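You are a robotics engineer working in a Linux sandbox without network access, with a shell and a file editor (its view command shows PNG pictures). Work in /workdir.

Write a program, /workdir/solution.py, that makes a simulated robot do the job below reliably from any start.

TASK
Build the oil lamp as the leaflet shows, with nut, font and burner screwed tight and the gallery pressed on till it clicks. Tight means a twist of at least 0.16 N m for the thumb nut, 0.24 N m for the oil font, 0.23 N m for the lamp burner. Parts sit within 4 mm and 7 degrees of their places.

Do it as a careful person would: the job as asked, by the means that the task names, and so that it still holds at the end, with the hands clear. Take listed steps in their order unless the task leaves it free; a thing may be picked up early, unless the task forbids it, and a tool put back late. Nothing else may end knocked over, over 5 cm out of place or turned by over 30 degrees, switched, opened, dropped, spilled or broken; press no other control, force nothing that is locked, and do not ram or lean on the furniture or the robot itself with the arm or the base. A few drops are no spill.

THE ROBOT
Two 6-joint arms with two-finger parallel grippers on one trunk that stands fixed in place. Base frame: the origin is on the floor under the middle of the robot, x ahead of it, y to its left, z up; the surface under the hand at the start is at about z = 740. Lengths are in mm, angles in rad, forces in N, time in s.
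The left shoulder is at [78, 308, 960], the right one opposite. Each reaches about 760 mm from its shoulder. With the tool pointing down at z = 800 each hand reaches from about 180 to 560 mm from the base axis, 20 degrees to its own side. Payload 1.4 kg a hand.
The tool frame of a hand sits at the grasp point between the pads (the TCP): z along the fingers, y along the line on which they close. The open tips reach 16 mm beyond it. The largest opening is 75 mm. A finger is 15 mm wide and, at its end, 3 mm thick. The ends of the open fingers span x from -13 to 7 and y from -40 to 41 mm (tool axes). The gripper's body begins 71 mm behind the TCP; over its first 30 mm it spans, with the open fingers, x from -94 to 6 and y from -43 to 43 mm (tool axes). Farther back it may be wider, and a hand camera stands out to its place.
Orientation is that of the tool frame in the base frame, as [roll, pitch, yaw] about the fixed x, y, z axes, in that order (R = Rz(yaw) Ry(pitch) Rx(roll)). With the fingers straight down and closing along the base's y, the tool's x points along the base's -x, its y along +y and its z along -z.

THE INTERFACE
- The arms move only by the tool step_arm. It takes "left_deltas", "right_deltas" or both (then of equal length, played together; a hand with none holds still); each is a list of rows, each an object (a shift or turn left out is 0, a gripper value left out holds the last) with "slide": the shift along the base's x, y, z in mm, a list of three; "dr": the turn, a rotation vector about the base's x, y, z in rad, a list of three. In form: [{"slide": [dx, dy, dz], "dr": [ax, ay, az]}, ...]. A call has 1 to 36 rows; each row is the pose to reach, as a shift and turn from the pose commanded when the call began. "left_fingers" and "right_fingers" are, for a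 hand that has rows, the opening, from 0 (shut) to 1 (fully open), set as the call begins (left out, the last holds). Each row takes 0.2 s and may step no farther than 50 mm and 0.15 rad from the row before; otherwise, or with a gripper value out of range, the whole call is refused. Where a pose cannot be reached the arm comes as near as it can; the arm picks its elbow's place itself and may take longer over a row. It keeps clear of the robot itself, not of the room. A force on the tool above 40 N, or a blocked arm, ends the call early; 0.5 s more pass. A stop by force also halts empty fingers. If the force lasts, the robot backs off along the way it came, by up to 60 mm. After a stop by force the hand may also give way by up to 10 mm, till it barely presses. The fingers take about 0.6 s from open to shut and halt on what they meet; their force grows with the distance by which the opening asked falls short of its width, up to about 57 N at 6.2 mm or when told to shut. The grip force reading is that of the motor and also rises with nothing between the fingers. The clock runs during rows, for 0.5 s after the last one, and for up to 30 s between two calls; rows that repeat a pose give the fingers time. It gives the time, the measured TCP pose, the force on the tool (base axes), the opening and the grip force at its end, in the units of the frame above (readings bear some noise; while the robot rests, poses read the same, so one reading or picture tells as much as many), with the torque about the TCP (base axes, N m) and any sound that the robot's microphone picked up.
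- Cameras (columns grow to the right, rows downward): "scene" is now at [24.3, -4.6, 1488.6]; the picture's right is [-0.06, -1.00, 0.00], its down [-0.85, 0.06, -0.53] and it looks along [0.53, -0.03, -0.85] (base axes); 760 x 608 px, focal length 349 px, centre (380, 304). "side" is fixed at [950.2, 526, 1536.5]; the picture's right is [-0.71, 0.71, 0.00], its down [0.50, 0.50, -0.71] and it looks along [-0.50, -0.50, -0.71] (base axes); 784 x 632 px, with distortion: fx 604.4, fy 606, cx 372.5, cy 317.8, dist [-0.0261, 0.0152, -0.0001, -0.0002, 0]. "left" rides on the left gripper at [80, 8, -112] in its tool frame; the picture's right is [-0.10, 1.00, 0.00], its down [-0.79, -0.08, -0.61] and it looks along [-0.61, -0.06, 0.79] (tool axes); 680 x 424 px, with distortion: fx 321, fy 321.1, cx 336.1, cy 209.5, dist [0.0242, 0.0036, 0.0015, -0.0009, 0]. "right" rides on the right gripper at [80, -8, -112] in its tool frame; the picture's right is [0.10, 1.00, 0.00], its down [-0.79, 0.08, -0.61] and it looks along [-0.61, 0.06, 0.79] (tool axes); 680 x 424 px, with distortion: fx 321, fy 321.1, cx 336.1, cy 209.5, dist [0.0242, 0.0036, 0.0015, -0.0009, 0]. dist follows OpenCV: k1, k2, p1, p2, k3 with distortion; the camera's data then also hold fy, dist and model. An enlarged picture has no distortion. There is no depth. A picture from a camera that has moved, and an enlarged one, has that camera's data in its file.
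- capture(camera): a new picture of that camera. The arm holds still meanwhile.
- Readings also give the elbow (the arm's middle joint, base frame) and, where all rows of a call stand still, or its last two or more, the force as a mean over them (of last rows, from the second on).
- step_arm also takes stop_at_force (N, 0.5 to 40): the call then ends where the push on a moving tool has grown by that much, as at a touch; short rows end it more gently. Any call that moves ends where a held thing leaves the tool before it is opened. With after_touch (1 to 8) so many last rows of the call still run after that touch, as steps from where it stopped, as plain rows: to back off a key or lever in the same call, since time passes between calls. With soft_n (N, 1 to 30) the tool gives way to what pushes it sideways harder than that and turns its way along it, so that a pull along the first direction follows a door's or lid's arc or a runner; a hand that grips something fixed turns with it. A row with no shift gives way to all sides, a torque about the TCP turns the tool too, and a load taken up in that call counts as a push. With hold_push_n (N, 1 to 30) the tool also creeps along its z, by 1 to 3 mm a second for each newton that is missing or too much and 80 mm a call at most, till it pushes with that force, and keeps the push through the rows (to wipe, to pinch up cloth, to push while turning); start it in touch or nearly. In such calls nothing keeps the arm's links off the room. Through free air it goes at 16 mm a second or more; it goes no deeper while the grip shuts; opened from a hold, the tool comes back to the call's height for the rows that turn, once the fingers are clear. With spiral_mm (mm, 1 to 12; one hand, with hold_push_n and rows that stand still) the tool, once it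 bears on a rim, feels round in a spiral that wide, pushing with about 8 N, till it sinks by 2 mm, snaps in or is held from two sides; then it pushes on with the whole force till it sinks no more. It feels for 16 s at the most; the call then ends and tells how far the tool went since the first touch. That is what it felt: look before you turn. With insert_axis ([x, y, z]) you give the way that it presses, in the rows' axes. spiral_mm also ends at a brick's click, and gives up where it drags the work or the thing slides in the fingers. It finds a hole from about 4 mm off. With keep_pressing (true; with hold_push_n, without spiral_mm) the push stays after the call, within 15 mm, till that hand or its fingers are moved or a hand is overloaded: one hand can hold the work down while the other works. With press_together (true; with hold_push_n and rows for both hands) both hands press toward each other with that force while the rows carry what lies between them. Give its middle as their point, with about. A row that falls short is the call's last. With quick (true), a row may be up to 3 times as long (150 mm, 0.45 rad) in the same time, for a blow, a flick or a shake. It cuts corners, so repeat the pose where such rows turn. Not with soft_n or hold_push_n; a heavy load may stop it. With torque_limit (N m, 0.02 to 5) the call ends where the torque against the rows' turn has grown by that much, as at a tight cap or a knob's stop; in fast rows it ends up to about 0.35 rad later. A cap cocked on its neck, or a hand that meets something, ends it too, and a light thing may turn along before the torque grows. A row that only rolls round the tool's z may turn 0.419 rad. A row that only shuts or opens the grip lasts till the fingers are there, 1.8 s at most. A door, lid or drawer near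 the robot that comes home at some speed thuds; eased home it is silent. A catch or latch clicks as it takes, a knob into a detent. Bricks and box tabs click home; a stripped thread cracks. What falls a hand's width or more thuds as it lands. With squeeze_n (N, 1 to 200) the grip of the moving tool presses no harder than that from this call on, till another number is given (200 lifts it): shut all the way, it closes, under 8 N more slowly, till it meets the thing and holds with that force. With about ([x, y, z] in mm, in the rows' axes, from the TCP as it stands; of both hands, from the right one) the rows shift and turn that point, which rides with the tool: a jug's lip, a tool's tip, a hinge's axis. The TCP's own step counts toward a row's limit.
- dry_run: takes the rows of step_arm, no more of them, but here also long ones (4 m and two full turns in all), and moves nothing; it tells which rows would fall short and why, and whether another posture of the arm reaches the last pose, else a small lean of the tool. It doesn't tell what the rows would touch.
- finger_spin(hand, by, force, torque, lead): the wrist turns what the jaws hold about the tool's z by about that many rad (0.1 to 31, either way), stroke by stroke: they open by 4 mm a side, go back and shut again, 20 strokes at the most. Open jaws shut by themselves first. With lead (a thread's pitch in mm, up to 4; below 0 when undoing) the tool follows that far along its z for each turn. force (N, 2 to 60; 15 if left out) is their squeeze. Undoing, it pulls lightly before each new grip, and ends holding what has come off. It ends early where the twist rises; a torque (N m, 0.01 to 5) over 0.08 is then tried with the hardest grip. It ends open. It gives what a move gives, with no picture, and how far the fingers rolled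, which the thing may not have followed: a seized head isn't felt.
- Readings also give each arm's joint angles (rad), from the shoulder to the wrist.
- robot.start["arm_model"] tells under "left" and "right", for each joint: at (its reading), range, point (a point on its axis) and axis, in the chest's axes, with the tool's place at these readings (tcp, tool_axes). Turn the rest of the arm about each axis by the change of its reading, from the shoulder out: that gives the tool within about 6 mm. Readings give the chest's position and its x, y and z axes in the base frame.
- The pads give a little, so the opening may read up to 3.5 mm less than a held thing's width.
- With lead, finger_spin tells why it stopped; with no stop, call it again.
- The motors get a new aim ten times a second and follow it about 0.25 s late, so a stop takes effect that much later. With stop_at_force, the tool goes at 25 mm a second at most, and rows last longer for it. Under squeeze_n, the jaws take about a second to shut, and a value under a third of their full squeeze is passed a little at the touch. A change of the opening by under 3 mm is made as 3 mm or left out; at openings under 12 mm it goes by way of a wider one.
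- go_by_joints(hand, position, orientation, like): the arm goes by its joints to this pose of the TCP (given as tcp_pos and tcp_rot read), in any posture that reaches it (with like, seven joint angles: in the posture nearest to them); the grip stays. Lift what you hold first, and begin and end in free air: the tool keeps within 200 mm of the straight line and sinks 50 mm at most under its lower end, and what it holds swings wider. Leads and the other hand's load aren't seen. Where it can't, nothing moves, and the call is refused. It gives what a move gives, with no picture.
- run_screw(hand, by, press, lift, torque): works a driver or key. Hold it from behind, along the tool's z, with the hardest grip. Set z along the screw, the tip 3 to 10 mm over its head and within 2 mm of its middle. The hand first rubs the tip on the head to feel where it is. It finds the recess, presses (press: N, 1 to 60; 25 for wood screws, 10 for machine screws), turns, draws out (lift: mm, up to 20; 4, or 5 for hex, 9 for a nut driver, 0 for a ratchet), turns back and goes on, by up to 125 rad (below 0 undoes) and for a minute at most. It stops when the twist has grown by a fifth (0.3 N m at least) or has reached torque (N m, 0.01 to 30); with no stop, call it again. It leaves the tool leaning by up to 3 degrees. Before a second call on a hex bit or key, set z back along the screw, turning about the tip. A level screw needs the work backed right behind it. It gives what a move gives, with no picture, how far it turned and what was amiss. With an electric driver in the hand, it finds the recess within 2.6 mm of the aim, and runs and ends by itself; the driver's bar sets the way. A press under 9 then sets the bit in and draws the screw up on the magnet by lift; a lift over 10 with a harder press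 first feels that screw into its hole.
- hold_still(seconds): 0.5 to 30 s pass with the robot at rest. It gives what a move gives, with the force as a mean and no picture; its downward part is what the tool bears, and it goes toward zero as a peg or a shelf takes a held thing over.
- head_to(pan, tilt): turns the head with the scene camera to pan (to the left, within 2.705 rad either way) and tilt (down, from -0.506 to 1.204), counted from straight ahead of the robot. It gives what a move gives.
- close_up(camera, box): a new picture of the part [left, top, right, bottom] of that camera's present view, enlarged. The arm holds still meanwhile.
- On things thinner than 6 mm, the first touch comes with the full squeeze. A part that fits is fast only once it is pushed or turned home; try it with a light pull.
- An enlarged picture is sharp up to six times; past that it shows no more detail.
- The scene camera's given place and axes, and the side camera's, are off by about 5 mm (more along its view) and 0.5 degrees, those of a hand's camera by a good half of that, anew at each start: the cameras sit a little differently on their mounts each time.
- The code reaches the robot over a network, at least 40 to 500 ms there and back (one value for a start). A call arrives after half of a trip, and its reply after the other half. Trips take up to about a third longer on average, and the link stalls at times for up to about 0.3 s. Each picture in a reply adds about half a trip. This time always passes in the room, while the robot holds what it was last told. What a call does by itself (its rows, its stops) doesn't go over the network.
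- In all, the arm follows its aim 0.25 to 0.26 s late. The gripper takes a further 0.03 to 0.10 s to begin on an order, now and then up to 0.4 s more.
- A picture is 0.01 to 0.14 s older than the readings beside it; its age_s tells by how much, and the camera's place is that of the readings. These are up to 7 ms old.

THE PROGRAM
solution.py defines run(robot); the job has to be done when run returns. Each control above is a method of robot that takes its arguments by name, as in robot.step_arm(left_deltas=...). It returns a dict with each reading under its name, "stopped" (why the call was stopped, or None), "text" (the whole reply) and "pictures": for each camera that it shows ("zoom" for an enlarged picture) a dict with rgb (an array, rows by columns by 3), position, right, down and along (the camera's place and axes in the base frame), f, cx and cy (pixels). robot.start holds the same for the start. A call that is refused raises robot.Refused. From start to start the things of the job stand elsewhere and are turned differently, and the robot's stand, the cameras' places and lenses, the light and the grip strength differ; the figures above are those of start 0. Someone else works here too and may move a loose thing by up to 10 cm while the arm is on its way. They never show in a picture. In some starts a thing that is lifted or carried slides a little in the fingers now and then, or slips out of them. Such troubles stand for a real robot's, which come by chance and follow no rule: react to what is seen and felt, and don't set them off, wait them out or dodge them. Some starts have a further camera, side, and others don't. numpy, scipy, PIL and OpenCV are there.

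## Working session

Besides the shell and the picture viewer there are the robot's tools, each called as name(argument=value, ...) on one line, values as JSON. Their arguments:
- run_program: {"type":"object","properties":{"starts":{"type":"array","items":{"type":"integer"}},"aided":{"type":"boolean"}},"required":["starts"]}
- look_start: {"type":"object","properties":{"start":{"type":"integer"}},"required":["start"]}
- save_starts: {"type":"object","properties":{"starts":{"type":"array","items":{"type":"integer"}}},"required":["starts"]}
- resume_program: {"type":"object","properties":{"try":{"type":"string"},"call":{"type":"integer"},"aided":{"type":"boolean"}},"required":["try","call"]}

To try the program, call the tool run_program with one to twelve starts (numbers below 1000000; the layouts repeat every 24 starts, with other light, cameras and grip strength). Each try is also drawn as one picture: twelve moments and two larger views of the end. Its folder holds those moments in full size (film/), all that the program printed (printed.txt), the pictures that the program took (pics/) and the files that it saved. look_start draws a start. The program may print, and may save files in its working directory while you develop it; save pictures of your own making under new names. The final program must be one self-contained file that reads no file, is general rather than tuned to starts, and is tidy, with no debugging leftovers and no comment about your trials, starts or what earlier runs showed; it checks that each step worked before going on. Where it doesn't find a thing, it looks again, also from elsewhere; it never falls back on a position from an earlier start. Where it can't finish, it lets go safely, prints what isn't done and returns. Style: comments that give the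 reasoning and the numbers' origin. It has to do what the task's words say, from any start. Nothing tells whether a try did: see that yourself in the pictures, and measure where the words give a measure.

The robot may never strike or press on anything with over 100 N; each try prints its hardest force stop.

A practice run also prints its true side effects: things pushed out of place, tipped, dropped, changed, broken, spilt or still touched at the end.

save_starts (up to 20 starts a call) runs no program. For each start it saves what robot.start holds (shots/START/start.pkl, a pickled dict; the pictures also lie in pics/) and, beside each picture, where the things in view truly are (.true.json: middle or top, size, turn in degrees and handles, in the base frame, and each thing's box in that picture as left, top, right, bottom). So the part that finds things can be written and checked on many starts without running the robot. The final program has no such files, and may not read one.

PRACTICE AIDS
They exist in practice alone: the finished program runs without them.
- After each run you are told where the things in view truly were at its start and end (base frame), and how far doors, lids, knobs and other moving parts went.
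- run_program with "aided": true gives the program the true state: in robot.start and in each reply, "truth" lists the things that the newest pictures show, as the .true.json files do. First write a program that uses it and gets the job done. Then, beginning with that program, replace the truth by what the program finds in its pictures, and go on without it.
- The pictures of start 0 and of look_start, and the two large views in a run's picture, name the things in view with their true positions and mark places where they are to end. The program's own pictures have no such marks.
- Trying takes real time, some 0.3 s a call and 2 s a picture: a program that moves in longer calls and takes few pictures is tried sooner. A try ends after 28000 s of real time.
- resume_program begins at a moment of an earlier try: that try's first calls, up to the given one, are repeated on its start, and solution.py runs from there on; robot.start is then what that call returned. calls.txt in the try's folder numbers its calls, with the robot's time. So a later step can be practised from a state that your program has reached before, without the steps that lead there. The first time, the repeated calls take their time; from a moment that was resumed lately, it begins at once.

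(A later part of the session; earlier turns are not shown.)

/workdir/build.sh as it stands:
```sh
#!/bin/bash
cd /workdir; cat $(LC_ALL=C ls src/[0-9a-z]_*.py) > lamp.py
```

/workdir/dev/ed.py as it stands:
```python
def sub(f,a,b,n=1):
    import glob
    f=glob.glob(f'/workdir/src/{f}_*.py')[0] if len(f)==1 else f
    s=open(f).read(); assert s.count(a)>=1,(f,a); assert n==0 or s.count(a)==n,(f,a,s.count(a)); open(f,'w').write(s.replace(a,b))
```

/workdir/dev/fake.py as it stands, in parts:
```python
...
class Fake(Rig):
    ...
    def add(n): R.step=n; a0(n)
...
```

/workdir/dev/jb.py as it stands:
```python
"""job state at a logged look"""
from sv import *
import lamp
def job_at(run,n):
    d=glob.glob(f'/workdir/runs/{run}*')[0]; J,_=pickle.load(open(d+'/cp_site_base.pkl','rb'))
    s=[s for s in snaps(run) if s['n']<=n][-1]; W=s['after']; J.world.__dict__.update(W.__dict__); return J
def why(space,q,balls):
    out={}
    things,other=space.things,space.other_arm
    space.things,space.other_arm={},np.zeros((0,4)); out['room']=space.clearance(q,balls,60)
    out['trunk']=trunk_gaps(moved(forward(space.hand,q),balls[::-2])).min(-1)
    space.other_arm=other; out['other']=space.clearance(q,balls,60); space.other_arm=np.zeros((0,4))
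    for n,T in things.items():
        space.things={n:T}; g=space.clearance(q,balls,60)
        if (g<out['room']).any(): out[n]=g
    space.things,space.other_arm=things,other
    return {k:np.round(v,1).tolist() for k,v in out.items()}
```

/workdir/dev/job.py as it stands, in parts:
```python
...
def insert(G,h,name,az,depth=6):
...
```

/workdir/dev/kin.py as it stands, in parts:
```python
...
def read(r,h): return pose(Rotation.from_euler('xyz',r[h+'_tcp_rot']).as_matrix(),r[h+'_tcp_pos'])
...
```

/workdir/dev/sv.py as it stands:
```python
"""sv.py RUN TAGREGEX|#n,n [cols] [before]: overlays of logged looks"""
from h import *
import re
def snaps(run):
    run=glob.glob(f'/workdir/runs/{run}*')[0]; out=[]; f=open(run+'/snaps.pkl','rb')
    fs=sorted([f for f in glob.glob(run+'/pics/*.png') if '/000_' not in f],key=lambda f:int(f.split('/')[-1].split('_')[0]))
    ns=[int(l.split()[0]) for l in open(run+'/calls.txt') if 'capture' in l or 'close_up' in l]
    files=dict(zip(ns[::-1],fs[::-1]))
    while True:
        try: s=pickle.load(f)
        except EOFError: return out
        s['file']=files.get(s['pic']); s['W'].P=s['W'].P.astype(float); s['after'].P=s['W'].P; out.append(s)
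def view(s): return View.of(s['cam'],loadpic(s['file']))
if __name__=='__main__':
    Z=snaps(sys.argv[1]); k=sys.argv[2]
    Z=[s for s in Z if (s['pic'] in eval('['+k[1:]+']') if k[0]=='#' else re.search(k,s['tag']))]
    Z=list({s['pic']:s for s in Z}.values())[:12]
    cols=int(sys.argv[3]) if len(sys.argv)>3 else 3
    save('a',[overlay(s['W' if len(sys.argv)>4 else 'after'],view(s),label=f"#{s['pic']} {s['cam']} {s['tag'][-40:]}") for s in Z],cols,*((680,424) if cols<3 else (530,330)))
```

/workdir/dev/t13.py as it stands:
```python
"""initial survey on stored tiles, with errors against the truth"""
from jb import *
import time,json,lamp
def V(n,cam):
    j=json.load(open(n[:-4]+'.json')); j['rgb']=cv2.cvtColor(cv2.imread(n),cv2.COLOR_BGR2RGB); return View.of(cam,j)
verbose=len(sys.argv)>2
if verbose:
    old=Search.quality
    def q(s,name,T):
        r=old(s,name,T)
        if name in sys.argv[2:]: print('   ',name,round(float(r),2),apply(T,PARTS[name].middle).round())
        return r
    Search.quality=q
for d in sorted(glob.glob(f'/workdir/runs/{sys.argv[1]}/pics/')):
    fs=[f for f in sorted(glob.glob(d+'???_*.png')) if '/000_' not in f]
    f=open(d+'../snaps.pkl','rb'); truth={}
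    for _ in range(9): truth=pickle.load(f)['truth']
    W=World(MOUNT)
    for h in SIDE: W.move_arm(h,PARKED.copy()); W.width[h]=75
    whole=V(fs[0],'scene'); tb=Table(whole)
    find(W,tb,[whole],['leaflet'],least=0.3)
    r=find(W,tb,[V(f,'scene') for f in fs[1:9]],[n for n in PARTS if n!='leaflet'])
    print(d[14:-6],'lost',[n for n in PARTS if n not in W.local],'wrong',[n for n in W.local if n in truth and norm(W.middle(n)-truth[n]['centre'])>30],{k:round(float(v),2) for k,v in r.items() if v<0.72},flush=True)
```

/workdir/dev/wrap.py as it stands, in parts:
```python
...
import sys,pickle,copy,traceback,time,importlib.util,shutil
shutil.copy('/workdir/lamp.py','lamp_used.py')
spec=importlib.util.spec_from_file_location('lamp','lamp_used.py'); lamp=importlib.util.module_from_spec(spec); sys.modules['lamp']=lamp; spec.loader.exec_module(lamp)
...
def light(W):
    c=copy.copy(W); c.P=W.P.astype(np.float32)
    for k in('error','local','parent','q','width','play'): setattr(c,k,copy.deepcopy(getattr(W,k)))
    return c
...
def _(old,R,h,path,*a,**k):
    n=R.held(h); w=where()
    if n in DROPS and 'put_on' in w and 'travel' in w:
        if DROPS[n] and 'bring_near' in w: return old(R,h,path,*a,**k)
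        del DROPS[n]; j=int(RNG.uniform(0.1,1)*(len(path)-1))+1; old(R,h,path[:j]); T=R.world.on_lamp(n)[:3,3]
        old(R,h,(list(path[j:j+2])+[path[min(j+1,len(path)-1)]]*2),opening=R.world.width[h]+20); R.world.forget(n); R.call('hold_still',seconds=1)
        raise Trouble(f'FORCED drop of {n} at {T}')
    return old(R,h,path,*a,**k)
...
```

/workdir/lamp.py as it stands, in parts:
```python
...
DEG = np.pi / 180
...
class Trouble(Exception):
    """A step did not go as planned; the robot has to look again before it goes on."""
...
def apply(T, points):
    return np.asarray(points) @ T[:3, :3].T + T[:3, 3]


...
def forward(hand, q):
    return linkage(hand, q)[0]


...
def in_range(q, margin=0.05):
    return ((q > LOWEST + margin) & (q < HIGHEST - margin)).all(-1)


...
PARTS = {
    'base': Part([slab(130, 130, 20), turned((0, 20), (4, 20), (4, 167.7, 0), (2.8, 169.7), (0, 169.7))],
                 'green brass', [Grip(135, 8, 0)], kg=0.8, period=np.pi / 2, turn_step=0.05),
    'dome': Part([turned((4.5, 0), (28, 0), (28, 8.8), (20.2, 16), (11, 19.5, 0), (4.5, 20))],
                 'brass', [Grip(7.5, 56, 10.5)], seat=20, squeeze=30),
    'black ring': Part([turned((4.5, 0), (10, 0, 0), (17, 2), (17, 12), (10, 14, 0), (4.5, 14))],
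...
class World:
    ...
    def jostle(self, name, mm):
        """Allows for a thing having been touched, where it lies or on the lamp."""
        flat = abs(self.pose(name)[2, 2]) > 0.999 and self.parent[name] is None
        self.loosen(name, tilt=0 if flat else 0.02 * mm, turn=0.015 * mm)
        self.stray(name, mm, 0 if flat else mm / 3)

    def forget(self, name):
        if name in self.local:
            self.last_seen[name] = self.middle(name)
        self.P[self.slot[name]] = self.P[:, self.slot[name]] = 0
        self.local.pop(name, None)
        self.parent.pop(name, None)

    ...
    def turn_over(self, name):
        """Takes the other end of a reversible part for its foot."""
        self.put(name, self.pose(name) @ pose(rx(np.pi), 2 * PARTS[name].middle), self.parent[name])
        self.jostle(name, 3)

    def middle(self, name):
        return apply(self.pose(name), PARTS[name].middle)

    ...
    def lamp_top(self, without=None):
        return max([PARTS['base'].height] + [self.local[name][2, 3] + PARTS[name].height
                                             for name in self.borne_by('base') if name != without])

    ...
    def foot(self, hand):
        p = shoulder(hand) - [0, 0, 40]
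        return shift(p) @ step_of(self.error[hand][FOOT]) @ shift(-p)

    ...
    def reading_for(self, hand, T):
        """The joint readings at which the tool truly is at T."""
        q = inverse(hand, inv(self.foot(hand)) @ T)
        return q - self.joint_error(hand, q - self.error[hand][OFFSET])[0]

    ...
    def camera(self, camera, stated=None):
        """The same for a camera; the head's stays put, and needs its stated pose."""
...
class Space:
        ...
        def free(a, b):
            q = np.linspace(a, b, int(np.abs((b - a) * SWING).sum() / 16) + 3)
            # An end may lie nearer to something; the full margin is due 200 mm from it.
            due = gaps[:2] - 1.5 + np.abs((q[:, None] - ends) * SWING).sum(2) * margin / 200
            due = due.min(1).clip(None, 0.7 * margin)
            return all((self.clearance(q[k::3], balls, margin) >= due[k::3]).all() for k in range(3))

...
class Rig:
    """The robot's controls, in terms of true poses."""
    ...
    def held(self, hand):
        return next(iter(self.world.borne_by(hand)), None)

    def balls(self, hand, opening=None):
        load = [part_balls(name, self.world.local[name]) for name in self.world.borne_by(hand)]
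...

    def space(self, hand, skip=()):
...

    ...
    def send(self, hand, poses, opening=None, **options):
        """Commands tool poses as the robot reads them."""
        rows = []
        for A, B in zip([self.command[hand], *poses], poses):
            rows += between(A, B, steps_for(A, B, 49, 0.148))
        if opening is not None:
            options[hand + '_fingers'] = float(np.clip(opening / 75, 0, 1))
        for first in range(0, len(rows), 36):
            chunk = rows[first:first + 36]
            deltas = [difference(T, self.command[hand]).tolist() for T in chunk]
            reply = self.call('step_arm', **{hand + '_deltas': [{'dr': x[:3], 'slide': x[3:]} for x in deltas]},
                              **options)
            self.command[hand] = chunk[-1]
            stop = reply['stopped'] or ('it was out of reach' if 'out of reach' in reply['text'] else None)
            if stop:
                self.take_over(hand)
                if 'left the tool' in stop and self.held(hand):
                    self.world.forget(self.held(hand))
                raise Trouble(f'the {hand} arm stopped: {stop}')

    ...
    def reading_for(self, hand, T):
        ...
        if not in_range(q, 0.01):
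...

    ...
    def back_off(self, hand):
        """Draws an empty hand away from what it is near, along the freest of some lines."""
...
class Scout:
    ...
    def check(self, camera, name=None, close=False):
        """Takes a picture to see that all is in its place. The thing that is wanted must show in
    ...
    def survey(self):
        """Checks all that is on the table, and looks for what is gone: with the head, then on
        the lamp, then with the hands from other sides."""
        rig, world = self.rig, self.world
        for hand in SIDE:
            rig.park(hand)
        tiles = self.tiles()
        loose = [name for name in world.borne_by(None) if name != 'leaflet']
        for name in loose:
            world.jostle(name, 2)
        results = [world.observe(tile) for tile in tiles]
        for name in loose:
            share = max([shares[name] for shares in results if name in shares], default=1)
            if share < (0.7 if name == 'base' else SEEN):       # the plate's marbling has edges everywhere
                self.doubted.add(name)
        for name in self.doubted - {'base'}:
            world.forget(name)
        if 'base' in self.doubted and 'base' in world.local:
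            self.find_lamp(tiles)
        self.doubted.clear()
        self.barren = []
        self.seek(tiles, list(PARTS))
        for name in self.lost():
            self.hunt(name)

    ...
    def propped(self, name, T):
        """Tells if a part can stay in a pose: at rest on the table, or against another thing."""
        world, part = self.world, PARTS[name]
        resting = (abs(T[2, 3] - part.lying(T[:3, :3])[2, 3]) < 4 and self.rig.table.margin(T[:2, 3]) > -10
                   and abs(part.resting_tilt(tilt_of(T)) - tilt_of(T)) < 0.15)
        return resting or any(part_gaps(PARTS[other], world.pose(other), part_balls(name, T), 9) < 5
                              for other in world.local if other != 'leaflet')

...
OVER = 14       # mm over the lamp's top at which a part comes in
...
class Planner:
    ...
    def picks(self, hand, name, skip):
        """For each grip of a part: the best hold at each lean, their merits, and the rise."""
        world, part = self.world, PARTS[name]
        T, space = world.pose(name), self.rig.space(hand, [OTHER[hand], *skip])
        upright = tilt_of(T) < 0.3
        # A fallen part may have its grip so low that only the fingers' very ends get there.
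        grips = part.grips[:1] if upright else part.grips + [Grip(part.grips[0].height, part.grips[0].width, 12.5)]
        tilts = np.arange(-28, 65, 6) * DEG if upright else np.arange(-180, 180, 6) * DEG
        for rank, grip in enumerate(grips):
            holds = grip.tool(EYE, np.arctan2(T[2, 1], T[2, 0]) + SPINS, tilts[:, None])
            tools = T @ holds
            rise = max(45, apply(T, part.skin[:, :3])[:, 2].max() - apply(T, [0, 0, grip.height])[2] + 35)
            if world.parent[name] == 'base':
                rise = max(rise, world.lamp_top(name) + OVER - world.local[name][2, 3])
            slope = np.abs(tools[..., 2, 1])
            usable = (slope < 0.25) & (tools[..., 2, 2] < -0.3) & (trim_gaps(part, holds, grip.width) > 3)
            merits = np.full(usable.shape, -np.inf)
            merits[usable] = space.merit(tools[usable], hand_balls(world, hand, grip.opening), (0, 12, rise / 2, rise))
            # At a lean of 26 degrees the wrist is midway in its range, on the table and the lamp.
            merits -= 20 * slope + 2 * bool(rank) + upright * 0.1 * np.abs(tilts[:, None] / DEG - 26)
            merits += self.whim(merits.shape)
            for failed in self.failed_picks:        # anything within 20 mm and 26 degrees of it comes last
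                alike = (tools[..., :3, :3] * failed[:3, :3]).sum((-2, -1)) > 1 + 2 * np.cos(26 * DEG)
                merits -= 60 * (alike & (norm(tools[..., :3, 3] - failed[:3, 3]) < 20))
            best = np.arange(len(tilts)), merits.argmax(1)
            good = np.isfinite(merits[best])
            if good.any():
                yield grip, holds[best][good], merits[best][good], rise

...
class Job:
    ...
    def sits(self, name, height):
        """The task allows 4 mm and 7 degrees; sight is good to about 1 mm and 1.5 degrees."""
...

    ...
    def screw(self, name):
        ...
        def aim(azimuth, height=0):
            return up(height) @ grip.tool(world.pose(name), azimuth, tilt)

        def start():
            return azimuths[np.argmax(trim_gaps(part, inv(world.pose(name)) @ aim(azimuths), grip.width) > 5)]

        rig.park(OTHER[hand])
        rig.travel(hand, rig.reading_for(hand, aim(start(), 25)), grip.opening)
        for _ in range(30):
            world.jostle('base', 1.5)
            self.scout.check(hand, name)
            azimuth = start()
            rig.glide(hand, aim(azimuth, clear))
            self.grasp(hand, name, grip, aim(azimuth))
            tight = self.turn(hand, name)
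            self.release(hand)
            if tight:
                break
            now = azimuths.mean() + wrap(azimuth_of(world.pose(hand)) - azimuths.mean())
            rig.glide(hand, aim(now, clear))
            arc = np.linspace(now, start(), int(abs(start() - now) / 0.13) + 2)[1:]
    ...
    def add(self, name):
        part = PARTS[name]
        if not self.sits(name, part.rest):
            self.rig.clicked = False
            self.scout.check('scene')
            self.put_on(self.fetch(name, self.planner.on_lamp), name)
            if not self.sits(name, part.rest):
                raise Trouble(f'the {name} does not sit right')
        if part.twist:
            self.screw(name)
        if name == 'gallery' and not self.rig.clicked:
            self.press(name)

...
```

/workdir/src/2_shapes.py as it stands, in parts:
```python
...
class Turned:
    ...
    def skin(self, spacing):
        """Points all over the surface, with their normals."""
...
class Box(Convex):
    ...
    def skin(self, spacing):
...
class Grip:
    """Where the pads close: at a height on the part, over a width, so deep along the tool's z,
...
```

```bash
cd /workdir/dev; python - <<'EOF'
from ed import sub
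sub('2',"""'pale brass', [Grip(62, 27, 8)], seat=156,""","""'pale brass', [Grip(62, 27, 8), Grip(2.5, 34.6, 12.5)], seat=156,""")
sub('2',"""'pale blue', [Grip(25, 18.2, 9)], seat=245,""","""'pale blue', [Grip(25, 18.2, 9), Grip(18, 14, 10.5)], seat=245,""")
sub('9',"(slope < 0.25)","(slope < 0.65)")
sub('9',"np.arange(-28, 65, 6) * DEG if upright","np.arange(-28, 71, 6) * DEG if upright")
EOF
cd ..; ./build.sh; cd dev; time python t14.py 120 font spreader chimney shade stem cup 2>&1 | cut -c1-330
```

```text
font 0 2/120 [(699, 99), (720, 99)] cpu 2
font 44 2/120 [(699, 99), (720, 99)] cpu 2
font 74 2/120 [(699, 99), (720, 99)] cpu 1
font 121 3/120 [(699, 99), (720, 99), (727, 99)] cpu 2
font 180 3/120 [(699, 99), (711, 99), (720, 99)] cpu 4
spreader 0 6/120 [(516, 9), (691, 99), (707, 99), (712, 99), (715, 99), (719, 99)] cpu 3
spreader 80 8/120 [(430, 4), (516, 8), (654, 99), (691, 99), (707, 99), (712, 99), (715, 99), (719, 99)] cpu 2
spreader 180 6/120 [(516, 7), (691, 99), (707, 99), (712, 99), (715, 99), (719, 99)] cpu 5
chimney 0 2/120 [(699, 99), (720, 99)] cpu 2
chimney 95 3/120 [(258, 82), (699, 99), (720, 99)] cpu 2
chimney 180 4/120 [(700, 99), (707, 99), (719, 99), (722, 99)] cpu 2
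shade 0 0/120 [] cpu 3
shade 118 2/120 [(287, 41), (720, 99)] cpu 3
shade 180 1/120 [(720, 99)] cpu 4
stem 0 3/120 [(699, 99), (715, 99), (720, 99)] cpu 2
stem 47 3/120 [(699, 99), (711, 99), (720, 99)] cpu 1
stem 90 3/120 [(699, 99), (715, 99), (720, 99)] cpu 1
stem 108 2/120 [(699, 99), (720, 99)] cpu 1
stem 180 3/120 [(699, 99), (711, 99), (720, 99)] cpu 2
cup 0 4/120 [(699, 99), (715, 99), (720, 99), (727, 99)] cpu 2
cup 90 3/120 [(699, 99), (711, 99), (720, 99)] cpu 1
cup 180 6/120 [(667, 99), (679, 99), (699, 99), (715, 99), (720, 99), (727, 99)] cpu 3
real	0m51.892s
user	0m51.682s
sys	0m0.128s
```

```bash
cd /workdir; grep -n "FORCED drop of gallery" runs/031_start1041/log.txt; grep -n "GUESS\|EXAMINED\|FIND\|!!!!" runs/031_start1041/log.txt | awk -F: '$1>1300' | cut -c1-250 | head -40; tail -30 runs/031_start1041/printed.txt | cut -c1-200
```

```text
1629:1345  1824 !!!! Trouble: FORCED drop of gallery at [  9.2   0.4 406.6]. @ add/put_on/travel/sweep
1312:1071  1489 EXAMINED burner True err [ 2.6 -0.6  0.7] tilt 0.0/0 [451.0, -171.0, 760.0]
1629:1345  1824 !!!! Trouble: FORCED drop of gallery at [  9.2   0.4 406.6]. @ add/put_on/travel/sweep
1650:1357  1830 FIND survey/seek ['gallery'] {'gallery': (0.66, '')}
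1653:1360  1837 GUESS#1360 gallery survey/seek/examine [612.1  86.1 765.3] cpu 3 [] true None None
1654:1360  1837 EXAMINED gallery False  None
1663:1360  1837 FIND survey/seek ['gallery'] {'gallery': (0.57, '')}
1666:1363  1843 GUESS#1363 gallery survey/seek/examine [593.1 106.  766. ] cpu 3 [] true None None
1667:1363  1843 EXAMINED gallery False  None
1676:1363  1843 FIND survey/seek ['gallery'] {}
1680:1365  1850 FIND survey/hunt/seek ['gallery'] {}
1685:1368  1858 FIND survey/hunt/seek ['gallery'] {}
1690:1371  1864 FIND survey/hunt/seek ['gallery'] {}
1695:1374  1872 FIND survey/hunt/seek ['gallery'] {}
1700:1377  1881 FIND survey/hunt/seek ['gallery'] {}
1705:1380  1890 FIND survey/hunt/seek ['gallery'] {}
1710:1383  1899 FIND survey/hunt/seek ['gallery'] {}
1715:1386  1908 FIND survey/hunt/seek ['gallery'] {}
1720:1389  1916 FIND survey/hunt/seek ['gallery'] {}
1725:1392  1926 FIND survey/hunt/seek ['gallery'] {}
1730:1395  1934 FIND survey/hunt/seek ['gallery'] {}
1735:1398  1944 FIND survey/hunt/seek ['gallery'] {}
1740:1401  1953 FIND survey/hunt/seek ['gallery'] {}
1745:1404  1960 FIND survey/hunt/seek ['gallery'] {}
1750:1407  1970 FIND survey/hunt/seek ['gallery'] {}
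1755:1410  1979 FIND survey/hunt/seek ['gallery'] {}
1760:1413  1988 FIND survey/hunt/seek ['gallery'] {}
1765:1416  1997 FIND survey/hunt/seek ['gallery'] {}
1770:1419  2004 FIND survey/hunt/seek ['gallery'] {}
1775:1422  2011 FIND survey/hunt/seek ['gallery'] {}
1780:1425  2018 FIND survey/hunt/seek ['gallery'] {}
1785:1428  2026 FIND survey/hunt/seek ['gallery'] {}
1790:1431  2032 FIND survey/hunt/seek ['gallery'] {}
1795:1434  2039 FIND survey/hunt/seek ['gallery'] {}
1800:1437  2046 FIND survey/hunt/seek ['gallery'] {}
1802:1438  2046 !!!! Trouble: the gallery is not to be found. @ add/fetch/take
1823:1450  2054 FIND survey/seek ['gallery'] {'gallery': (0.72, '')}
1826:1453  2062 GUESS#1453 gallery survey/seek/examine [612.6  87.3 764.7] cpu 4 [] true None None
1827:1453  2062 EXAMINED gallery False  None
1836:1453  2062 FIND survey/seek ['gallery'] {'gallery': (0.56, '')}
1839:1456  2068 GUESS#1456 gallery survey/seek/examine [593.1 106.  766. ] cpu 3 [] true None None
119 Trouble: the spreader is not where it should be. @ site_base/move_aside/fetch/take/pick/check
1053 Trouble: FORCED drop of burner at [-174.3 -151.6   32.7]. @ add/put_on/bring_near/travel/sweep
1345 Trouble: FORCED drop of gallery at [  9.2   0.4 406.6]. @ add/put_on/travel/sweep
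1438 Trouble: the gallery is not to be found. @ add/fetch/take
1531 Trouble: the gallery is not to be found. @ add/fetch/take
1637 Trouble: the gallery is not to be found. @ add/fetch/take
1729 Trouble: the gallery is not to be found. @ add/fetch/take
1835 Trouble: the gallery is not to be found. @ add/fetch/take
1927 Trouble: the gallery is not to be found. @ add/fetch/take
2023 Trouble: the gallery is not to be found. @ add/fetch/take
Not done: gallery, spreader, chimney, shade, crown.
calls 2028 t 3453.5 MB 422
```

```bash
cd /workdir/dev; python - <<'EOF'
from ed import sub
sub('4',"""    def forget(self, name):
        if name in self.local:
            self.last_seen[name] = self.middle(name)
        self.P[self.slot[name]]""","""    def lose(self, name):
        if name in self.local:
            self.last_seen[name] = self.middle(name)
        self.forget(name)

    def forget(self, name):
        self.P[self.slot[name]]""")
sub('7',"self.world.forget(self.held(hand))","self.world.lose(self.held(hand))")
sub('8',"""        for name in self.doubted - {'base'}:
            world.forget(name)""","""        for name in self.doubted - {'base'}:
            world.lose(name)""")
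sub('8',"""        world, part = self.world, PARTS[name]
        world.forget(name)
        lamp, eye""","""        world, part = self.world, PARTS[name]
        world.lose(name)
        lamp, eye""")
sub('wrap.py',"R.world.forget(n); R.call","R.world.lose(n); R.call")
sub('a',"""            if not self.sits(name, part.rest):
                raise Trouble(f'the {name} does not sit right')
""","""            if not self.sits(name, part.rest):
                raise Trouble(f'the {name} does not sit right')
            if name == 'nut' and self.sits(name, part.seat):        # the other way up, it slides over the thread
                self.world.turn_over(name)
                raise Trouble('the nut is upside down')
""")
sub('a',"""        for _ in range(30):
            world.jostle('base', 1.5)
            self.scout.check(hand, name)
            azimuth = start()
""","""        while len(self.felt) < 300:        # about 80 rad; the longest thread takes 35
            world.jostle('base', 1.5)
            self.scout.check(hand, name)
            azimuth = start()
""")
sub('4','"""Takes the other end of a reversible part for its foot."""','"""Takes the other end of a part for its foot."""')
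sub('9',"""                rise = max(rise, world.lamp_top(name) + OVER - world.local[name][2, 3])""",
"""                rise = max(rise, world.lamp_top(name) + OVER - apply(world.local[name], part.skin[:, :3])[:, 2].min())""")
EOF
cd ..; ./build.sh; cd dev; (python t10.py 3 > /tmp/t10_3.txt 2>&1 &  python t13.py '031_*' > /tmp/t13.txt 2>&1; wait); cut -c1-260 /tmp/t10_3.txt; cat /tmp/t13.txt
```

```text
dome 180 [ 383. -313.] ok cpu 1 dome/r-132(-58) dome:66>0 dome/r26 [] 144
black ring 90 [ 362. -114.] ok cpu 0 black/r60 [] 144
stem 47 [379. 193.] ok cpu 0 stem/l-60 [] 144
stem 90 [653.  93.] ok cpu 0 stem/l-48(-2) [] 144
stem 108 [540.  99.] ok cpu 0 stem/r-66 [] 144
stem 180 [ 284. -133.] ok cpu 2 stem/l-126(-40) stem:84>90 stem/l54 [] 160
brass ring 90 [507.  43.] ok cpu 0 brass/l-66 [] 160
bead 90 [203. 149.] ok cpu 1 bead/l-90(-9) bead:144>180 bead/l26 ['HIT bead -1.9 sweep/travel/pick', 'HIT bead -2.7 glide/pick/pick', 'HIT bead -2.9 glide/settle/grasp'] 160
cup 90 [ 449. -424.] ok cpu 0 cup/r48 [] 160
cup 180 [ 509. -336.] ok cpu 1 cup/r-138(-42) cup:96>90 cup/r-102(1) cup:78>0 cup/r26 [] 181
nut 90 [286. 270.] ok cpu 1 nut/l54 [l5 4.0] [] 181
nut 180 [ 317. -282.] ok cpu 1 nut/l-132(-38) nut:102>90 nut/r-54 [l5 4.0] ['HIT nut -2.0 turn/put_on/add', 'RANGE nut'] 181
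font 44 [563.  79.] ok cpu 1 font/r18 [l20 2.7] [] 181
font 74 [254. 233.] ok cpu 1 font/l-60(3) [r25 2.5] ['RANGE font'] 181
    Trouble: the left arm finds no way. @add:60/add:2502/screw:2410/travel:1559/way:1553
    Trouble: the left arm finds no way. @survey:42/park:1582/travel:1559/way:1553
font 121 [448.  98.] FAIL cpu 2 font/l-78(-2) [l25 2.3] ['JUMP font', 'RANGE font'] 181
font 180 [421. 214.] ok cpu 1 font/l-108(-23) font:66>44 font/l24 [l35 2.5] [] 181
holder 180 [678. 119.] ok cpu 2 holde/l-126(-1) holder:66>0 holde/l26 ['HIT holder -1.2 glide/lower/put_on', 'HIT holder -1.2 release/put_on/add'] 181
burner 90 [502. -89.] ok cpu 1 burne/r96(2) burner:42>0 burne/r26 [l25 2.3] [] 181
burner 119 [ 384. -209.] ok cpu 2 burne/r-66 burner:42>0 burne/r26 [l20 2.7] [] 181
burner 180 [257. -81.] ok cpu 2 burne/r-126(-35) burner:96>90 burne/r-36(4) [l30 2.5] [] 181
wick 90 [470. 338.] ok cpu 1 wick/l54 [] 181
gallery 90 [604. 207.] ok cpu 0 galle/l78(-0) [] 181
gallery 180 [366. 136.] ok cpu 1 galle/l-132(-35) gallery:108>90 galle/l-36 [] 181
spreader 80 [513. 420.] ok cpu 0 sprea/l78 [] 181
spreader 180 [ 515. -100.] ok cpu 1 sprea/r-132(-35) spreader:96>80 sprea/r78 [] 181
chimney 95 [ 281. -163.] ok cpu 0 chimn/r-72 [] 181
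chimney 180 [657.  56.] ok cpu 1 chimn/l-126(-43) chimney:96>95 chimn/l-54 [] 181
shade 118 [ 378. -140.] ok cpu 1 shade/r96(4) shade:18>0 shade/r50 [] 181
shade 180 [268. -32.] ok cpu 2 shade/r-138(-50) shade:120>118 shade/r-72(2) [] 181
crown 90 [ 408. -209.] ok cpu 0 crown/l-48 [] 181
crown 180 [258.   6.] ok cpu 2 crown/l-132(-43) crown:90>90 crown/l-72(6) [] 181
031_start1032 lost [] wrong [] {}
031_start1033 lost [] wrong [] {}
031_start1034 lost [] wrong [] {}
031_start1035 lost [] wrong [] {}
031_start1036 lost [] wrong [] {}
031_start1037 lost [] wrong [] {}
031_start1038 lost [] wrong [] {}
031_start1039 lost [] wrong [] {}
031_start1040 lost [] wrong [] {}
031_start1041 lost [] wrong [] {}
031_start1042 lost [] wrong [] {}
031_start1043 lost [] wrong [] {}
```

```bash
cd /workdir/dev; python - <<'EOF'
from ed import sub
sub('a',"""        free[:2] = True
        path = [world.reading_for(hand, tool) for tool in tools[np.cumprod(free) > 0]]
""","""        free[:2] = True     # it starts from where it is, however narrow that looks
        path = np.array([world.reading_for(hand, tool) for tool in tools])
        smooth = np.abs(np.diff(path, axis=0, prepend=[world.q[hand]])).max(1) < 0.3
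        path = list(path[np.cumprod(free & smooth & in_range(path, 0)) > 0])
""")
sub('a',"""        while len(self.felt) < 300:        # about 80 rad; the longest thread takes 35
            world.jostle('base', 1.5)
""","""        tight = False
        for _ in range(30 if len(self.felt) < 300 else 0):      # about 80 rad; the longest thread takes 35
            world.jostle('base', 1.5)
""")
EOF
sed -n '/def screw/,/def press/p' ../src/a_job.py
```

```text
    def screw(self, name):
        """Runs a part down stroke by stroke till it is tight."""
        rig, world, part = self.rig, self.world, PARTS[name]
        grip = part.grips[0]
        hand, tilt, azimuths = self.planner.strokes(name)
        clear = 17 if part.trim else 3      # the open fingers have to pass over the burner's knob

        def aim(azimuth, height=0):
            return up(height) @ grip.tool(world.pose(name), azimuth, tilt)

        def start():
            return azimuths[np.argmax(trim_gaps(part, inv(world.pose(name)) @ aim(azimuths), grip.width) > 5)]

        rig.park(OTHER[hand])
        rig.travel(hand, rig.reading_for(hand, aim(start(), 25)), grip.opening)
        tight = False
        for _ in range(30 if len(self.felt) < 300 else 0):      # about 80 rad; the longest thread takes 35
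            world.jostle('base', 1.5)
            self.scout.check(hand, name)
            azimuth = start()
            rig.glide(hand, aim(azimuth, clear))
            self.grasp(hand, name, grip, aim(azimuth))
            tight = self.turn(hand, name)
            self.release(hand)
            if tight:
                break
            now = azimuths.mean() + wrap(azimuth_of(world.pose(hand)) - azimuths.mean())
            rig.glide(hand, aim(now, clear))
            arc = np.linspace(now, start(), int(abs(start() - now) / 0.13) + 2)[1:]
            rig.follow(hand, [rig.reading_for(hand, tool) for tool in aim(arc, clear)])
        else:
            raise Trouble(f'the {name} does not get tight')
        rig.back_off(hand)
        self.watch(hand, part.seat, world.pose(hand))
        world.loosen(name, axial=2)
        self.inspect(hand, name)
        if not self.sits(name, part.seat):
            raise Trouble(f'the {name} jams short of its seat')

    def press(self, name):
```

```bash
cd /workdir/dev; python - <<'EOF'
from ed import sub
sub('a',"""        tight = False
        for _ in range(30 if len(self.felt) < 300 else 0):      # about 80 rad; the longest thread takes 35
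""","""        for _ in range(30):
""")
sub('a',"""            if tight:
                break
""","""            if tight or len(self.felt) > 300:       # that is 80 rad, and the longest thread takes 35
                break
""")
sub('a',"""        else:
            raise Trouble(f'the {name} does not get tight')
        rig.back_off(hand)
""","""        if not tight:
            raise Trouble(f'the {name} does not get tight')
        rig.back_off(hand)
""")
sub('4',"""# The errors of an arm, as they showed against things at known places: for each joint an offset,
# a sag per N m, a backlash and a drift with the posture; then the pose of its foot and of its
# camera. Here are their usual values and their spread from start to start.""",
"""# The errors of an arm: for each joint an offset, a sag per N m, a backlash and a drift with the
# posture; then the pose of its foot and of its camera. Their usual values and their spread come
# from a calibration against things at known places.""")
sub('5',"""The bounds
    enclose what the materials measured under many lights. Steel and glass show the table's blue.""",
"""The bounds
    enclose the materials' measured tints in warm and cold light. Steel and glass show the table's blue.""")
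EOF
cd ..; ./build.sh; cat > dev/lint.py <<'EOF'
import ast,re,sys,collections
src=open('/workdir/lamp.py').read(); t=ast.parse(src)
words=collections.Counter(re.findall(r'[A-Za-z_]\w*',re.sub(r'(?s)""".*?"""|#[^\n]*','',src)))
for n in ast.walk(t):
    if isinstance(n,(ast.FunctionDef,ast.ClassDef)) and words[n.name]<2 and not n.name.startswith('__'): print('unused',n.name)
    if isinstance(n,ast.FunctionDef):
        st=collections.Counter(); ld=set()
        for m in ast.walk(n):
            if isinstance(m,ast.Name): (ld.add(m.id) if isinstance(m.ctx,ast.Load) else st.update([m.id]))
        for k in list(st)+[a.arg for a in n.args.args]:
            if k not in ld and k not in('_','self','cls'): print('unused local',n.name,k)
for n in t.body:
    if isinstance(n,ast.Assign):
        for m in ast.walk(n.targets[0]):
            if isinstance(m,ast.Name) and words[m.id]<2: print('unused const',m.id)
for n in ast.walk(t):
    if isinstance(n,ast.Attribute) and isinstance(n.ctx,ast.Store) and words[n.attr]<2: print('unused attr',n.attr)
print('longest',max(map(len,src.split('\n'))),sum(len(l)>110 for l in src.split('\n')),'lines',src.count('\n'))
EOF
python dev/lint.py; cd dev; (python fake.py 0 1 2 3 4 5 > /tmp/f1.txt 2>&1 & python fake.py 6 7 8 9 10 11 > /tmp/f2.txt; wait); cut -c1-420 /tmp/f1.txt /tmp/f2.txt
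```

```text
unused local edges eye
unused local on_lamp hand
unused local on_site hand
unused local on_site name
unused local prepare planner
longest 120 34 lines 2562
0 ok [] cpu 7 robot 1620s pics 304 strokes 0 site [389.87   0.23] black/l26 base/l38 dome/l26 black/l26 stem/l38 brass/r44 bead/r26 cup/r26 nut/l26 [l5 4.0] font/l26 [l25 2.5] holde/r26 burne/r26 [l30 2.5] wick/l26 galle/l26 sprea/r44 chimn/l38 shade/l50 crown/r38 ['HIT holder -1.2 glide/lower/put_on', 'HIT holder -1.2 release/put_on/add']
1 ok [] cpu 8 robot 1676s pics 310 strokes 0 site [409.82   0.18] crown/l26 base/l26 dome/l26 black/l26 stem/l26 brass/l26 bead/r26 cup/l26 nut/l38 [l10 3.3] font/l26 [l25 2.3] holde/r26 burne/r26 [l30 2.3] wick/l26 galle/l26 sprea/l38 chimn/r44 shade/l56 crown/l44 ['HIT holder -1.2 glide/lower/put_on', 'HIT holder -1.2 release/put_on/add']
2 ok [] cpu 8 robot 1752s pics 328 strokes 0 site [379.83  10.17] font/l26 burne/l26 cup/r26 bead/l26 sprea/l26 base/l26 dome/l26 black/r32 stem/l26 brass/l26 bead/l26 cup/r26 nut/l26 [l5 4.0] font/l26 [l20 2.5] holde/r26 burne/l26 [l25 2.4] wick/l26 galle/r26 sprea/l26 chimn/l50 shade/l50 crown/l38 ['HIT holder -1.2 glide/lower/put_on', 'HIT holder -1.2 release/put_on/add']
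3 ok [] cpu 7 robot 1633s pics 304 strokes 0 site [379.61   9.93] burne/l26 base/l26 dome/l26 black/l26 stem/l26 brass/l14 bead/l26 cup/l32 nut/l26 [l5 4.0] font/l44 [l20 2.5] holde/r26 burne/l26 [l25 2.4] wick/l26 galle/r26 sprea/r26 chimn/l38 shade/l50 crown/r38 ['HIT holder -1.2 glide/lower/put_on', 'HIT holder -1.2 release/put_on/add']
4 ok [] cpu 7 robot 1628s pics 304 strokes 0 site [389.57  -0.11] burne/l26 base/l26 dome/l26 black/r38 stem/l26 brass/r26 bead/l26 cup/r26 nut/l26 [l5 4.0] font/l26 [l25 2.5] holde/r26 burne/l26 [r30 2.5] wick/l26 galle/r26 sprea/l50 chimn/l38 shade/l50 crown/l44 ['HIT holder -1.2 glide/lower/put_on', 'HIT holder -1.2 release/put_on/add']
5 ok [] cpu 8 robot 1644s pics 312 strokes 0 site [339.83  50.15] burne/r26 black/r26 bead/l26 base/l26 dome/l26 black/l26 stem/r26 brass/l26 bead/l26 cup/l8 nut/l26 [l0 4.0] font/l26 [l5 3.5] holde/r26 burne/r26 [l10 2.7] wick/l26 galle/r26 sprea/r26 chimn/l26 shade/l44 crown/r44 ['HIT holder -1.2 glide/lower/put_on', 'HIT holder -1.2 release/put_on/add']
6 ok [] cpu 8 robot 1693s pics 316 strokes 0 site [369.83  20.17] galle/r26 cup/r26 bead/r26 base/l26 dome/l26 black/l26 stem/l26 brass/l26 bead/r26 cup/r26 nut/l26 [l0 4.0] font/l26 [l15 2.5] holde/r26 burne/l32 [l30 2.7] wick/l32 galle/r26 sprea/l26 chimn/l32 shade/l50 crown/l38 ['HIT dome -1.3 glide/lift/fetch', 'HIT dome -1.6 fingers/grasp/grasp', 'HIT dome -1.6 glide/settle/grasp', 'HIT holder -1.2 glide/lower/p
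7 ok [] cpu 8 robot 1724s pics 328 strokes 0 site [389.98   0.37] font/l26 burne/l26 bead/r26 brass/r26 sprea/r26 base/l44 dome/l26 black/r26 stem/l26 brass/r26 bead/r26 cup/r26 nut/l26 [l5 4.0] font/l26 [l25 2.5] holde/r26 burne/l26 [l30 2.5] wick/l26 galle/r26 sprea/r26 chimn/l38 shade/l50 crown/r38 ['HIT holder -1.2 glide/lower/put_on', 'HIT holder -1.2 release/put_on/add']
8 ok [] cpu 6 robot 1609s pics 301 strokes 0 site [422.03   7.38] dome/l32 black/l26 stem/l26 brass/l26 bead/r26 cup/r26 nut/l26 [l10 2.9] font/l26 [l35 2.5] holde/r26 burne/r38 [l30 2.3] wick/l26 galle/r26 sprea/r38 chimn/r44 shade/l56 crown/r44 ['HIT holder -1.2 glide/lower/put_on', 'HIT holder -1.2 release/put_on/add']
9 ok [] cpu 7 robot 1733s pics 325 strokes 0 site [419.83  30.14] dome/l26 stem/l26 burne/r26 sprea/l26 base/l62 dome/l26 black/r32 stem/l26 brass/l26 bead/l26 cup/r26 nut/l32 [l5 4.0] font/l26 [l30 2.5] holde/r32 burne/r26 [l25 2.3] wick/l26 galle/r32 sprea/l26 chimn/l38 shade/l50 crown/r50 ['HIT holder -1.4 glide/lower/put_on', 'HIT holder -1.4 release/put_on/add']
10 ok [] cpu 8 robot 1594s pics 296 strokes 0 site [358.18  51.2 ] base/r26 dome/l20 black/r32 stem/r44 brass/l26 bead/l32 cup/l26 nut/l26 [l0 4.0] font/l26 [l10 2.9] holde/r26 burne/r26 [l15 2.7] wick/l26 galle/l26 sprea/l26 chimn/l32 shade/l44 crown/l32 ['HIT holder -1.2 glide/lower/put_on', 'HIT holder -1.2 release/put_on/add']
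11 ok [] cpu 8 robot 1655s pics 310 strokes 0 site [389.84   0.2 ] burne/l14 chimn/r26 base/l26 dome/r26 black/r26 stem/l26 brass/l26 bead/l26 cup/l26 nut/l26 [l5 4.0] font/l38 [l25 2.5] holde/r26 burne/l26 [r30 2.5] wick/l26 galle/r26 sprea/l26 chimn/r38 shade/l50 crown/r38 ['HIT holder -1.2 glide/lower/put_on', 'HIT holder -1.2 release/put_on/add']
```

```bash
cd /workdir/dev; (for s in 3 4 5; do python t10.py $s; done > /tmp/t10a.txt 2>&1 & for s in 6 7 8; do python t10.py $s; done > /tmp/t10b.txt 2>&1; wait); cat /tmp/t10a.txt /tmp/t10b.txt | grep -v " ok .* \[\] [0-9]*$" | cut -c1-300; cat /tmp/t10a.txt /tmp/t10b.txt | grep -c " ok "
```

```text
bead 90 [203. 149.] ok cpu 1 bead/l-90(-9) bead:144>180 bead/l26 ['HIT bead -1.9 sweep/travel/pick', 'HIT bead -2.7 glide/pick/pick', 'HIT bead -2.9 glide/settle/grasp'] 161
holder 180 [678. 119.] ok cpu 2 holde/l-126(-1) holder:66>0 holde/l26 ['HIT holder -1.2 glide/lower/put_on', 'HIT holder -1.2 release/put_on/add'] 182
stem 90 [ 642. -311.] ok cpu 0 stem/r-54 ['HIT stem -1.0 glide/put_on/add'] 144
nut 180 [496. 462.] ok cpu 1 nut/l-132(-38) nut:102>90 nut/l-48 [l0 4.0] ['HIT nut -3.2 glide/lower/put_on', 'HIT nut -4.4 glide/put_on/add', 'HIT nut -4.5 glide/settle/line_up', 'HIT nut -5.3 glide/put_on/add'] 168
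holder 180 [598.  46.] ok cpu 2 holde/l-126(-1) holder:72>0 holde/l26 ['HIT holder -1.2 glide/lower/put_on', 'HIT holder -1.2 release/put_on/add'] 168
    Trouble: no hand can get at the burner. @add:60/add:2497/fetch:2165/take:2161
gallery 90 [305. 293.] ok cpu 1 galle/l54 ['HIT gallery -1.2 glide/settle/grasp'] 168
spreader 80 [635. 140.] ok cpu 0 sprea/l108(-42) spreader:78>80 sprea/l78(4) ['HIT spreader -2.0 glide/lower/put_on', 'HIT spreader -2.0 release/put_on/add'] 168
holder 180 [711. 196.] ok cpu 2 holde/l-126(-1) holder:78>0 holde/l26 ['HIT holder -1.2 glide/lower/put_on', 'HIT holder -1.2 release/put_on/add'] 170
gallery 90 [480.  -1.] ok cpu 1 galle/l72(-11) ['HIT gallery -2.2 sweep/travel/pick'] 172
gallery 180 [ 456. -148.] ok cpu 1 galle/r-132(-36) gallery:102>90 galle/r-48 ['HIT gallery -1.6 glide/put_on/add', 'HIT gallery -2.2 glide/settle/line_up', 'HIT gallery -2.7 fingers/release/put_on', 'HIT gallery -2.7 glide/lower/put_on', 'HIT gallery -2.7 release/put_on/add', 'HIT gallery -3.1 glid
spreader 80 [ 592. -172.] ok cpu 0 sprea/r-36 ['HIT spreader -1.4 glide/put_on/add', 'HIT spreader -2.7 fingers/release/put_on', 'HIT spreader -2.7 glide/lower/put_on', 'HIT spreader -2.7 release/put_on/add'] 172
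    Trouble: the right arm finds no way. @add:60/add:2497/fetch:2165/take:2160/move_aside:2185/set_down:2231/travel:1559/way:1553
    Trouble: the right arm finds no way. @free_hands:2516/set_down:2231/travel:1559/way:1553
chimney 180 [377. 216.] FAIL cpu 27 chimn/r-126(-42) [] 172
    Trouble: no hand can get at the shade. @add:60/add:2497/fetch:2165/take:2161
    Trouble: no hand can get at the cup. @add:60/add:2497/fetch:2165/take:2160/move_aside:2185/fetch:2165/take:2161
cup 90 [206. 143.] FAIL cpu 1  [] 145
holder 180 [542.  30.] ok cpu 2 holde/l-126(-1) holder:72>0 holde/l26 ['HIT holder -1.2 glide/lower/put_on', 'HIT holder -1.2 release/put_on/add'] 168
spreader 80 [625. 173.] ok cpu 1 sprea/l120(-35) spreader:78>80 sprea/l78(4) ['HIT spreader -2.0 glide/lower/put_on', 'HIT spreader -2.0 release/put_on/add'] 184
cup 90 [649. -73.] ok cpu 0 cup/r-48 ['HIT cup -3.8 glide/put_on/add', 'HIT cup -4.1 glide/settle/line_up', 'HIT cup -5.5 glide/put_on/add'] 159
holder 180 [ 396. -158.] ok cpu 2 holde/r-126(-1) holder:66>0 holde/r26 ['HIT holder -1.2 glide/lower/put_on', 'HIT holder -1.2 release/put_on/add'] 168
gallery 90 [388. 143.] ok cpu 1 galle/l-48(4) ['HIT gallery -1.9 glide/put_on/add'] 168
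    Trouble: no hand can get at the spreader. @add:60/add:2497/fetch:2165/take:2160/move_aside:2185/fetch:2165/take:2161
spreader 80 [ 704. -187.] FAIL cpu 1  [] 170
spreader 180 [556.  46.] ok cpu 1 sprea/r-132(-35) spreader:114>80 sprea/r-30 ['HIT spreader -1.2 glide/put_on/add', 'HIT spreader -3.9 fingers/release/put_on', 'HIT spreader -3.9 glide/lower/put_on', 'HIT spreader -3.9 release/put_on/add'] 170
    Trouble: the right arm finds no way. @add:60/add:2497/fetch:2165/take:2160/move_aside:2185/set_down:2231/travel:1559/way:1553
holder 180 [ 226. -105.] ok cpu 2 holde/l-144(-6) holder:84>0 holde/l26 ['HIT holder -1.2 glide/lower/put_on', 'HIT holder -1.2 release/put_on/add'] 172
    Trouble: no hand can get at the wick. @add:60/add:2497/fetch:2165/take:2160/move_aside:2185/fetch:2165/take:2161
wick 90 [268.  15.] FAIL cpu 2  [] 172
182
```

```bash
cd /workdir/dev; grep -n "FAIL" /tmp/t10a.txt /tmp/t10b.txt; cat > /tmp/dbg.py <<'EOF'
import sys; sys.path.insert(0,'/workdir/dev')
from jb import why
import lamp, numpy as np
from lamp import *
old=Rig.way; seen=[]
def way(s,hand,start,goals,opening=None,margin=24):
    try: return old(s,hand,start,goals,opening,margin)
    except Trouble:
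        if len(seen)<2:
            seen.append(1); g=np.atleast_2d(goals)[0]; sp=s.space(hand); b=s.balls(hand,opening)
            print('start',start.round(2),'goal',g.round(2),in_range(start),in_range(g),forward(hand,start)[:3,3].round(),forward(hand,g)[:3,3].round())
            print(why(sp,np.linspace(start,g,9),b))
        raise
Rig.way=way
sys.argv=['t10.py']+sys.argv[1:]
exec(open('/workdir/dev/t10.py').read())
EOF
python /tmp/dbg.py 5 2>&1 | grep -v " ok " | cut -c1-600;  python /tmp/dbg.py 8 2>&1 | grep -v " ok " | cut -c1-600
```

```text
/tmp/t10a.txt:92:chimney 180 [377. 216.] FAIL cpu 27 chimn/r-126(-42) [] 172
/tmp/t10b.txt:10:cup 90 [206. 143.] FAIL cpu 1  [] 145
/tmp/t10b.txt:57:spreader 80 [ 704. -187.] FAIL cpu 1  [] 170
/tmp/t10b.txt:87:wick 90 [268.  15.] FAIL cpu 2  [] 172
start [ 1.01  0.89  1.55 -0.25 -0.07 -0.03] goal [ 0.35  1.08  1.13  1.45  0.02 -0.04] True True [372. 212. 805.] [ 368. -193.  798.]
{'room': [28.9, -1.9, -24.7, -38.6, -43.1, -38.0, -23.4, 0.2, 31.3], 'trunk': [103.0, 118.6, 129.1, 135.6, 139.3, 143.4, 150.8, 163.5, 149.2], 'other': [28.9, -1.9, -24.7, -38.6, -43.1, -38.0, -23.4, 0.2, 31.3], 'font': [28.9, -1.9, -24.7, -50.0, -50.0, -38.0, -23.4, 0.2, 31.3], 'holder': [23.1, -12.7, -44.5, -46.1, -46.5, -38.3, -23.4, 0.2, 31.3], 'burner': [28.9, -1.9, -24.7, -42.8, -45.0, -38.0, -23.4, 0.2, 31.3], 'wick': [28.9, -1.9, -24.7, -38.6, -44.5, -38.0, -23.4, 0.2, 31.3], 'gallery': [28.9, -1.9, -24.7, -48.5, -50.0, -38.0, -23.4, 0.2, 31.3]}
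    Trouble: the right arm finds no way. @add:60/add:2497/fetch:2165/take:2160/move_aside:2185/set_down:2231/travel:1559/way:7/way:1553
start [ 1.01  0.89  1.55 -0.25 -0.07 -0.03] goal [ 0.43  1.04  1.21  1.39  0.17 -0.32] True True [372. 212. 805.] [ 375. -204.  798.]
{'room': [29.0, -1.3, -23.5, -37.0, -41.2, -36.0, -21.7, 1.1, 31.1], 'trunk': [103.0, 119.4, 131.2, 139.2, 144.7, 150.8, 160.1, 174.2, 158.4], 'other': [29.0, -1.3, -23.5, -37.0, -41.2, -36.0, -21.7, 1.1, 31.1], 'font': [29.0, -1.3, -23.5, -42.2, -50.0, -46.8, -21.7, 1.1, 31.1], 'holder': [23.1, -8.8, -39.5, -37.0, -41.2, -40.0, -40.4, -13.2, 17.8], 'burner': [29.0, -1.3, -23.5, -37.0, -47.5, -37.9, -21.7, 1.1, 31.1], 'wick': [29.0, -1.3, -23.5, -37.0, -50.0, -36.0, -21.7, 1.1, 31.1], 'gallery': [29.0, -1.3, -23.5, -37.0, -48.5, -44.0, -21.7, 1.1, 31.1], 'spreader': [29.0, -1.3, -23.5, -37.0, 
    Trouble: the right arm finds no way. @free_hands:2516/set_down:2231/travel:1559/way:7/way:1553
chimney 180 [377. 216.] FAIL cpu 32 chimn/r-126(-42) [] 170
    Trouble: no hand can get at the shade. @add:60/add:2497/fetch:2165/take:2161
    Trouble: no hand can get at the wick. @add:60/add:2497/fetch:2165/take:2160/move_aside:2185/fetch:2165/take:2161
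wick 90 [268.  15.] FAIL cpu 2  [] 190
```

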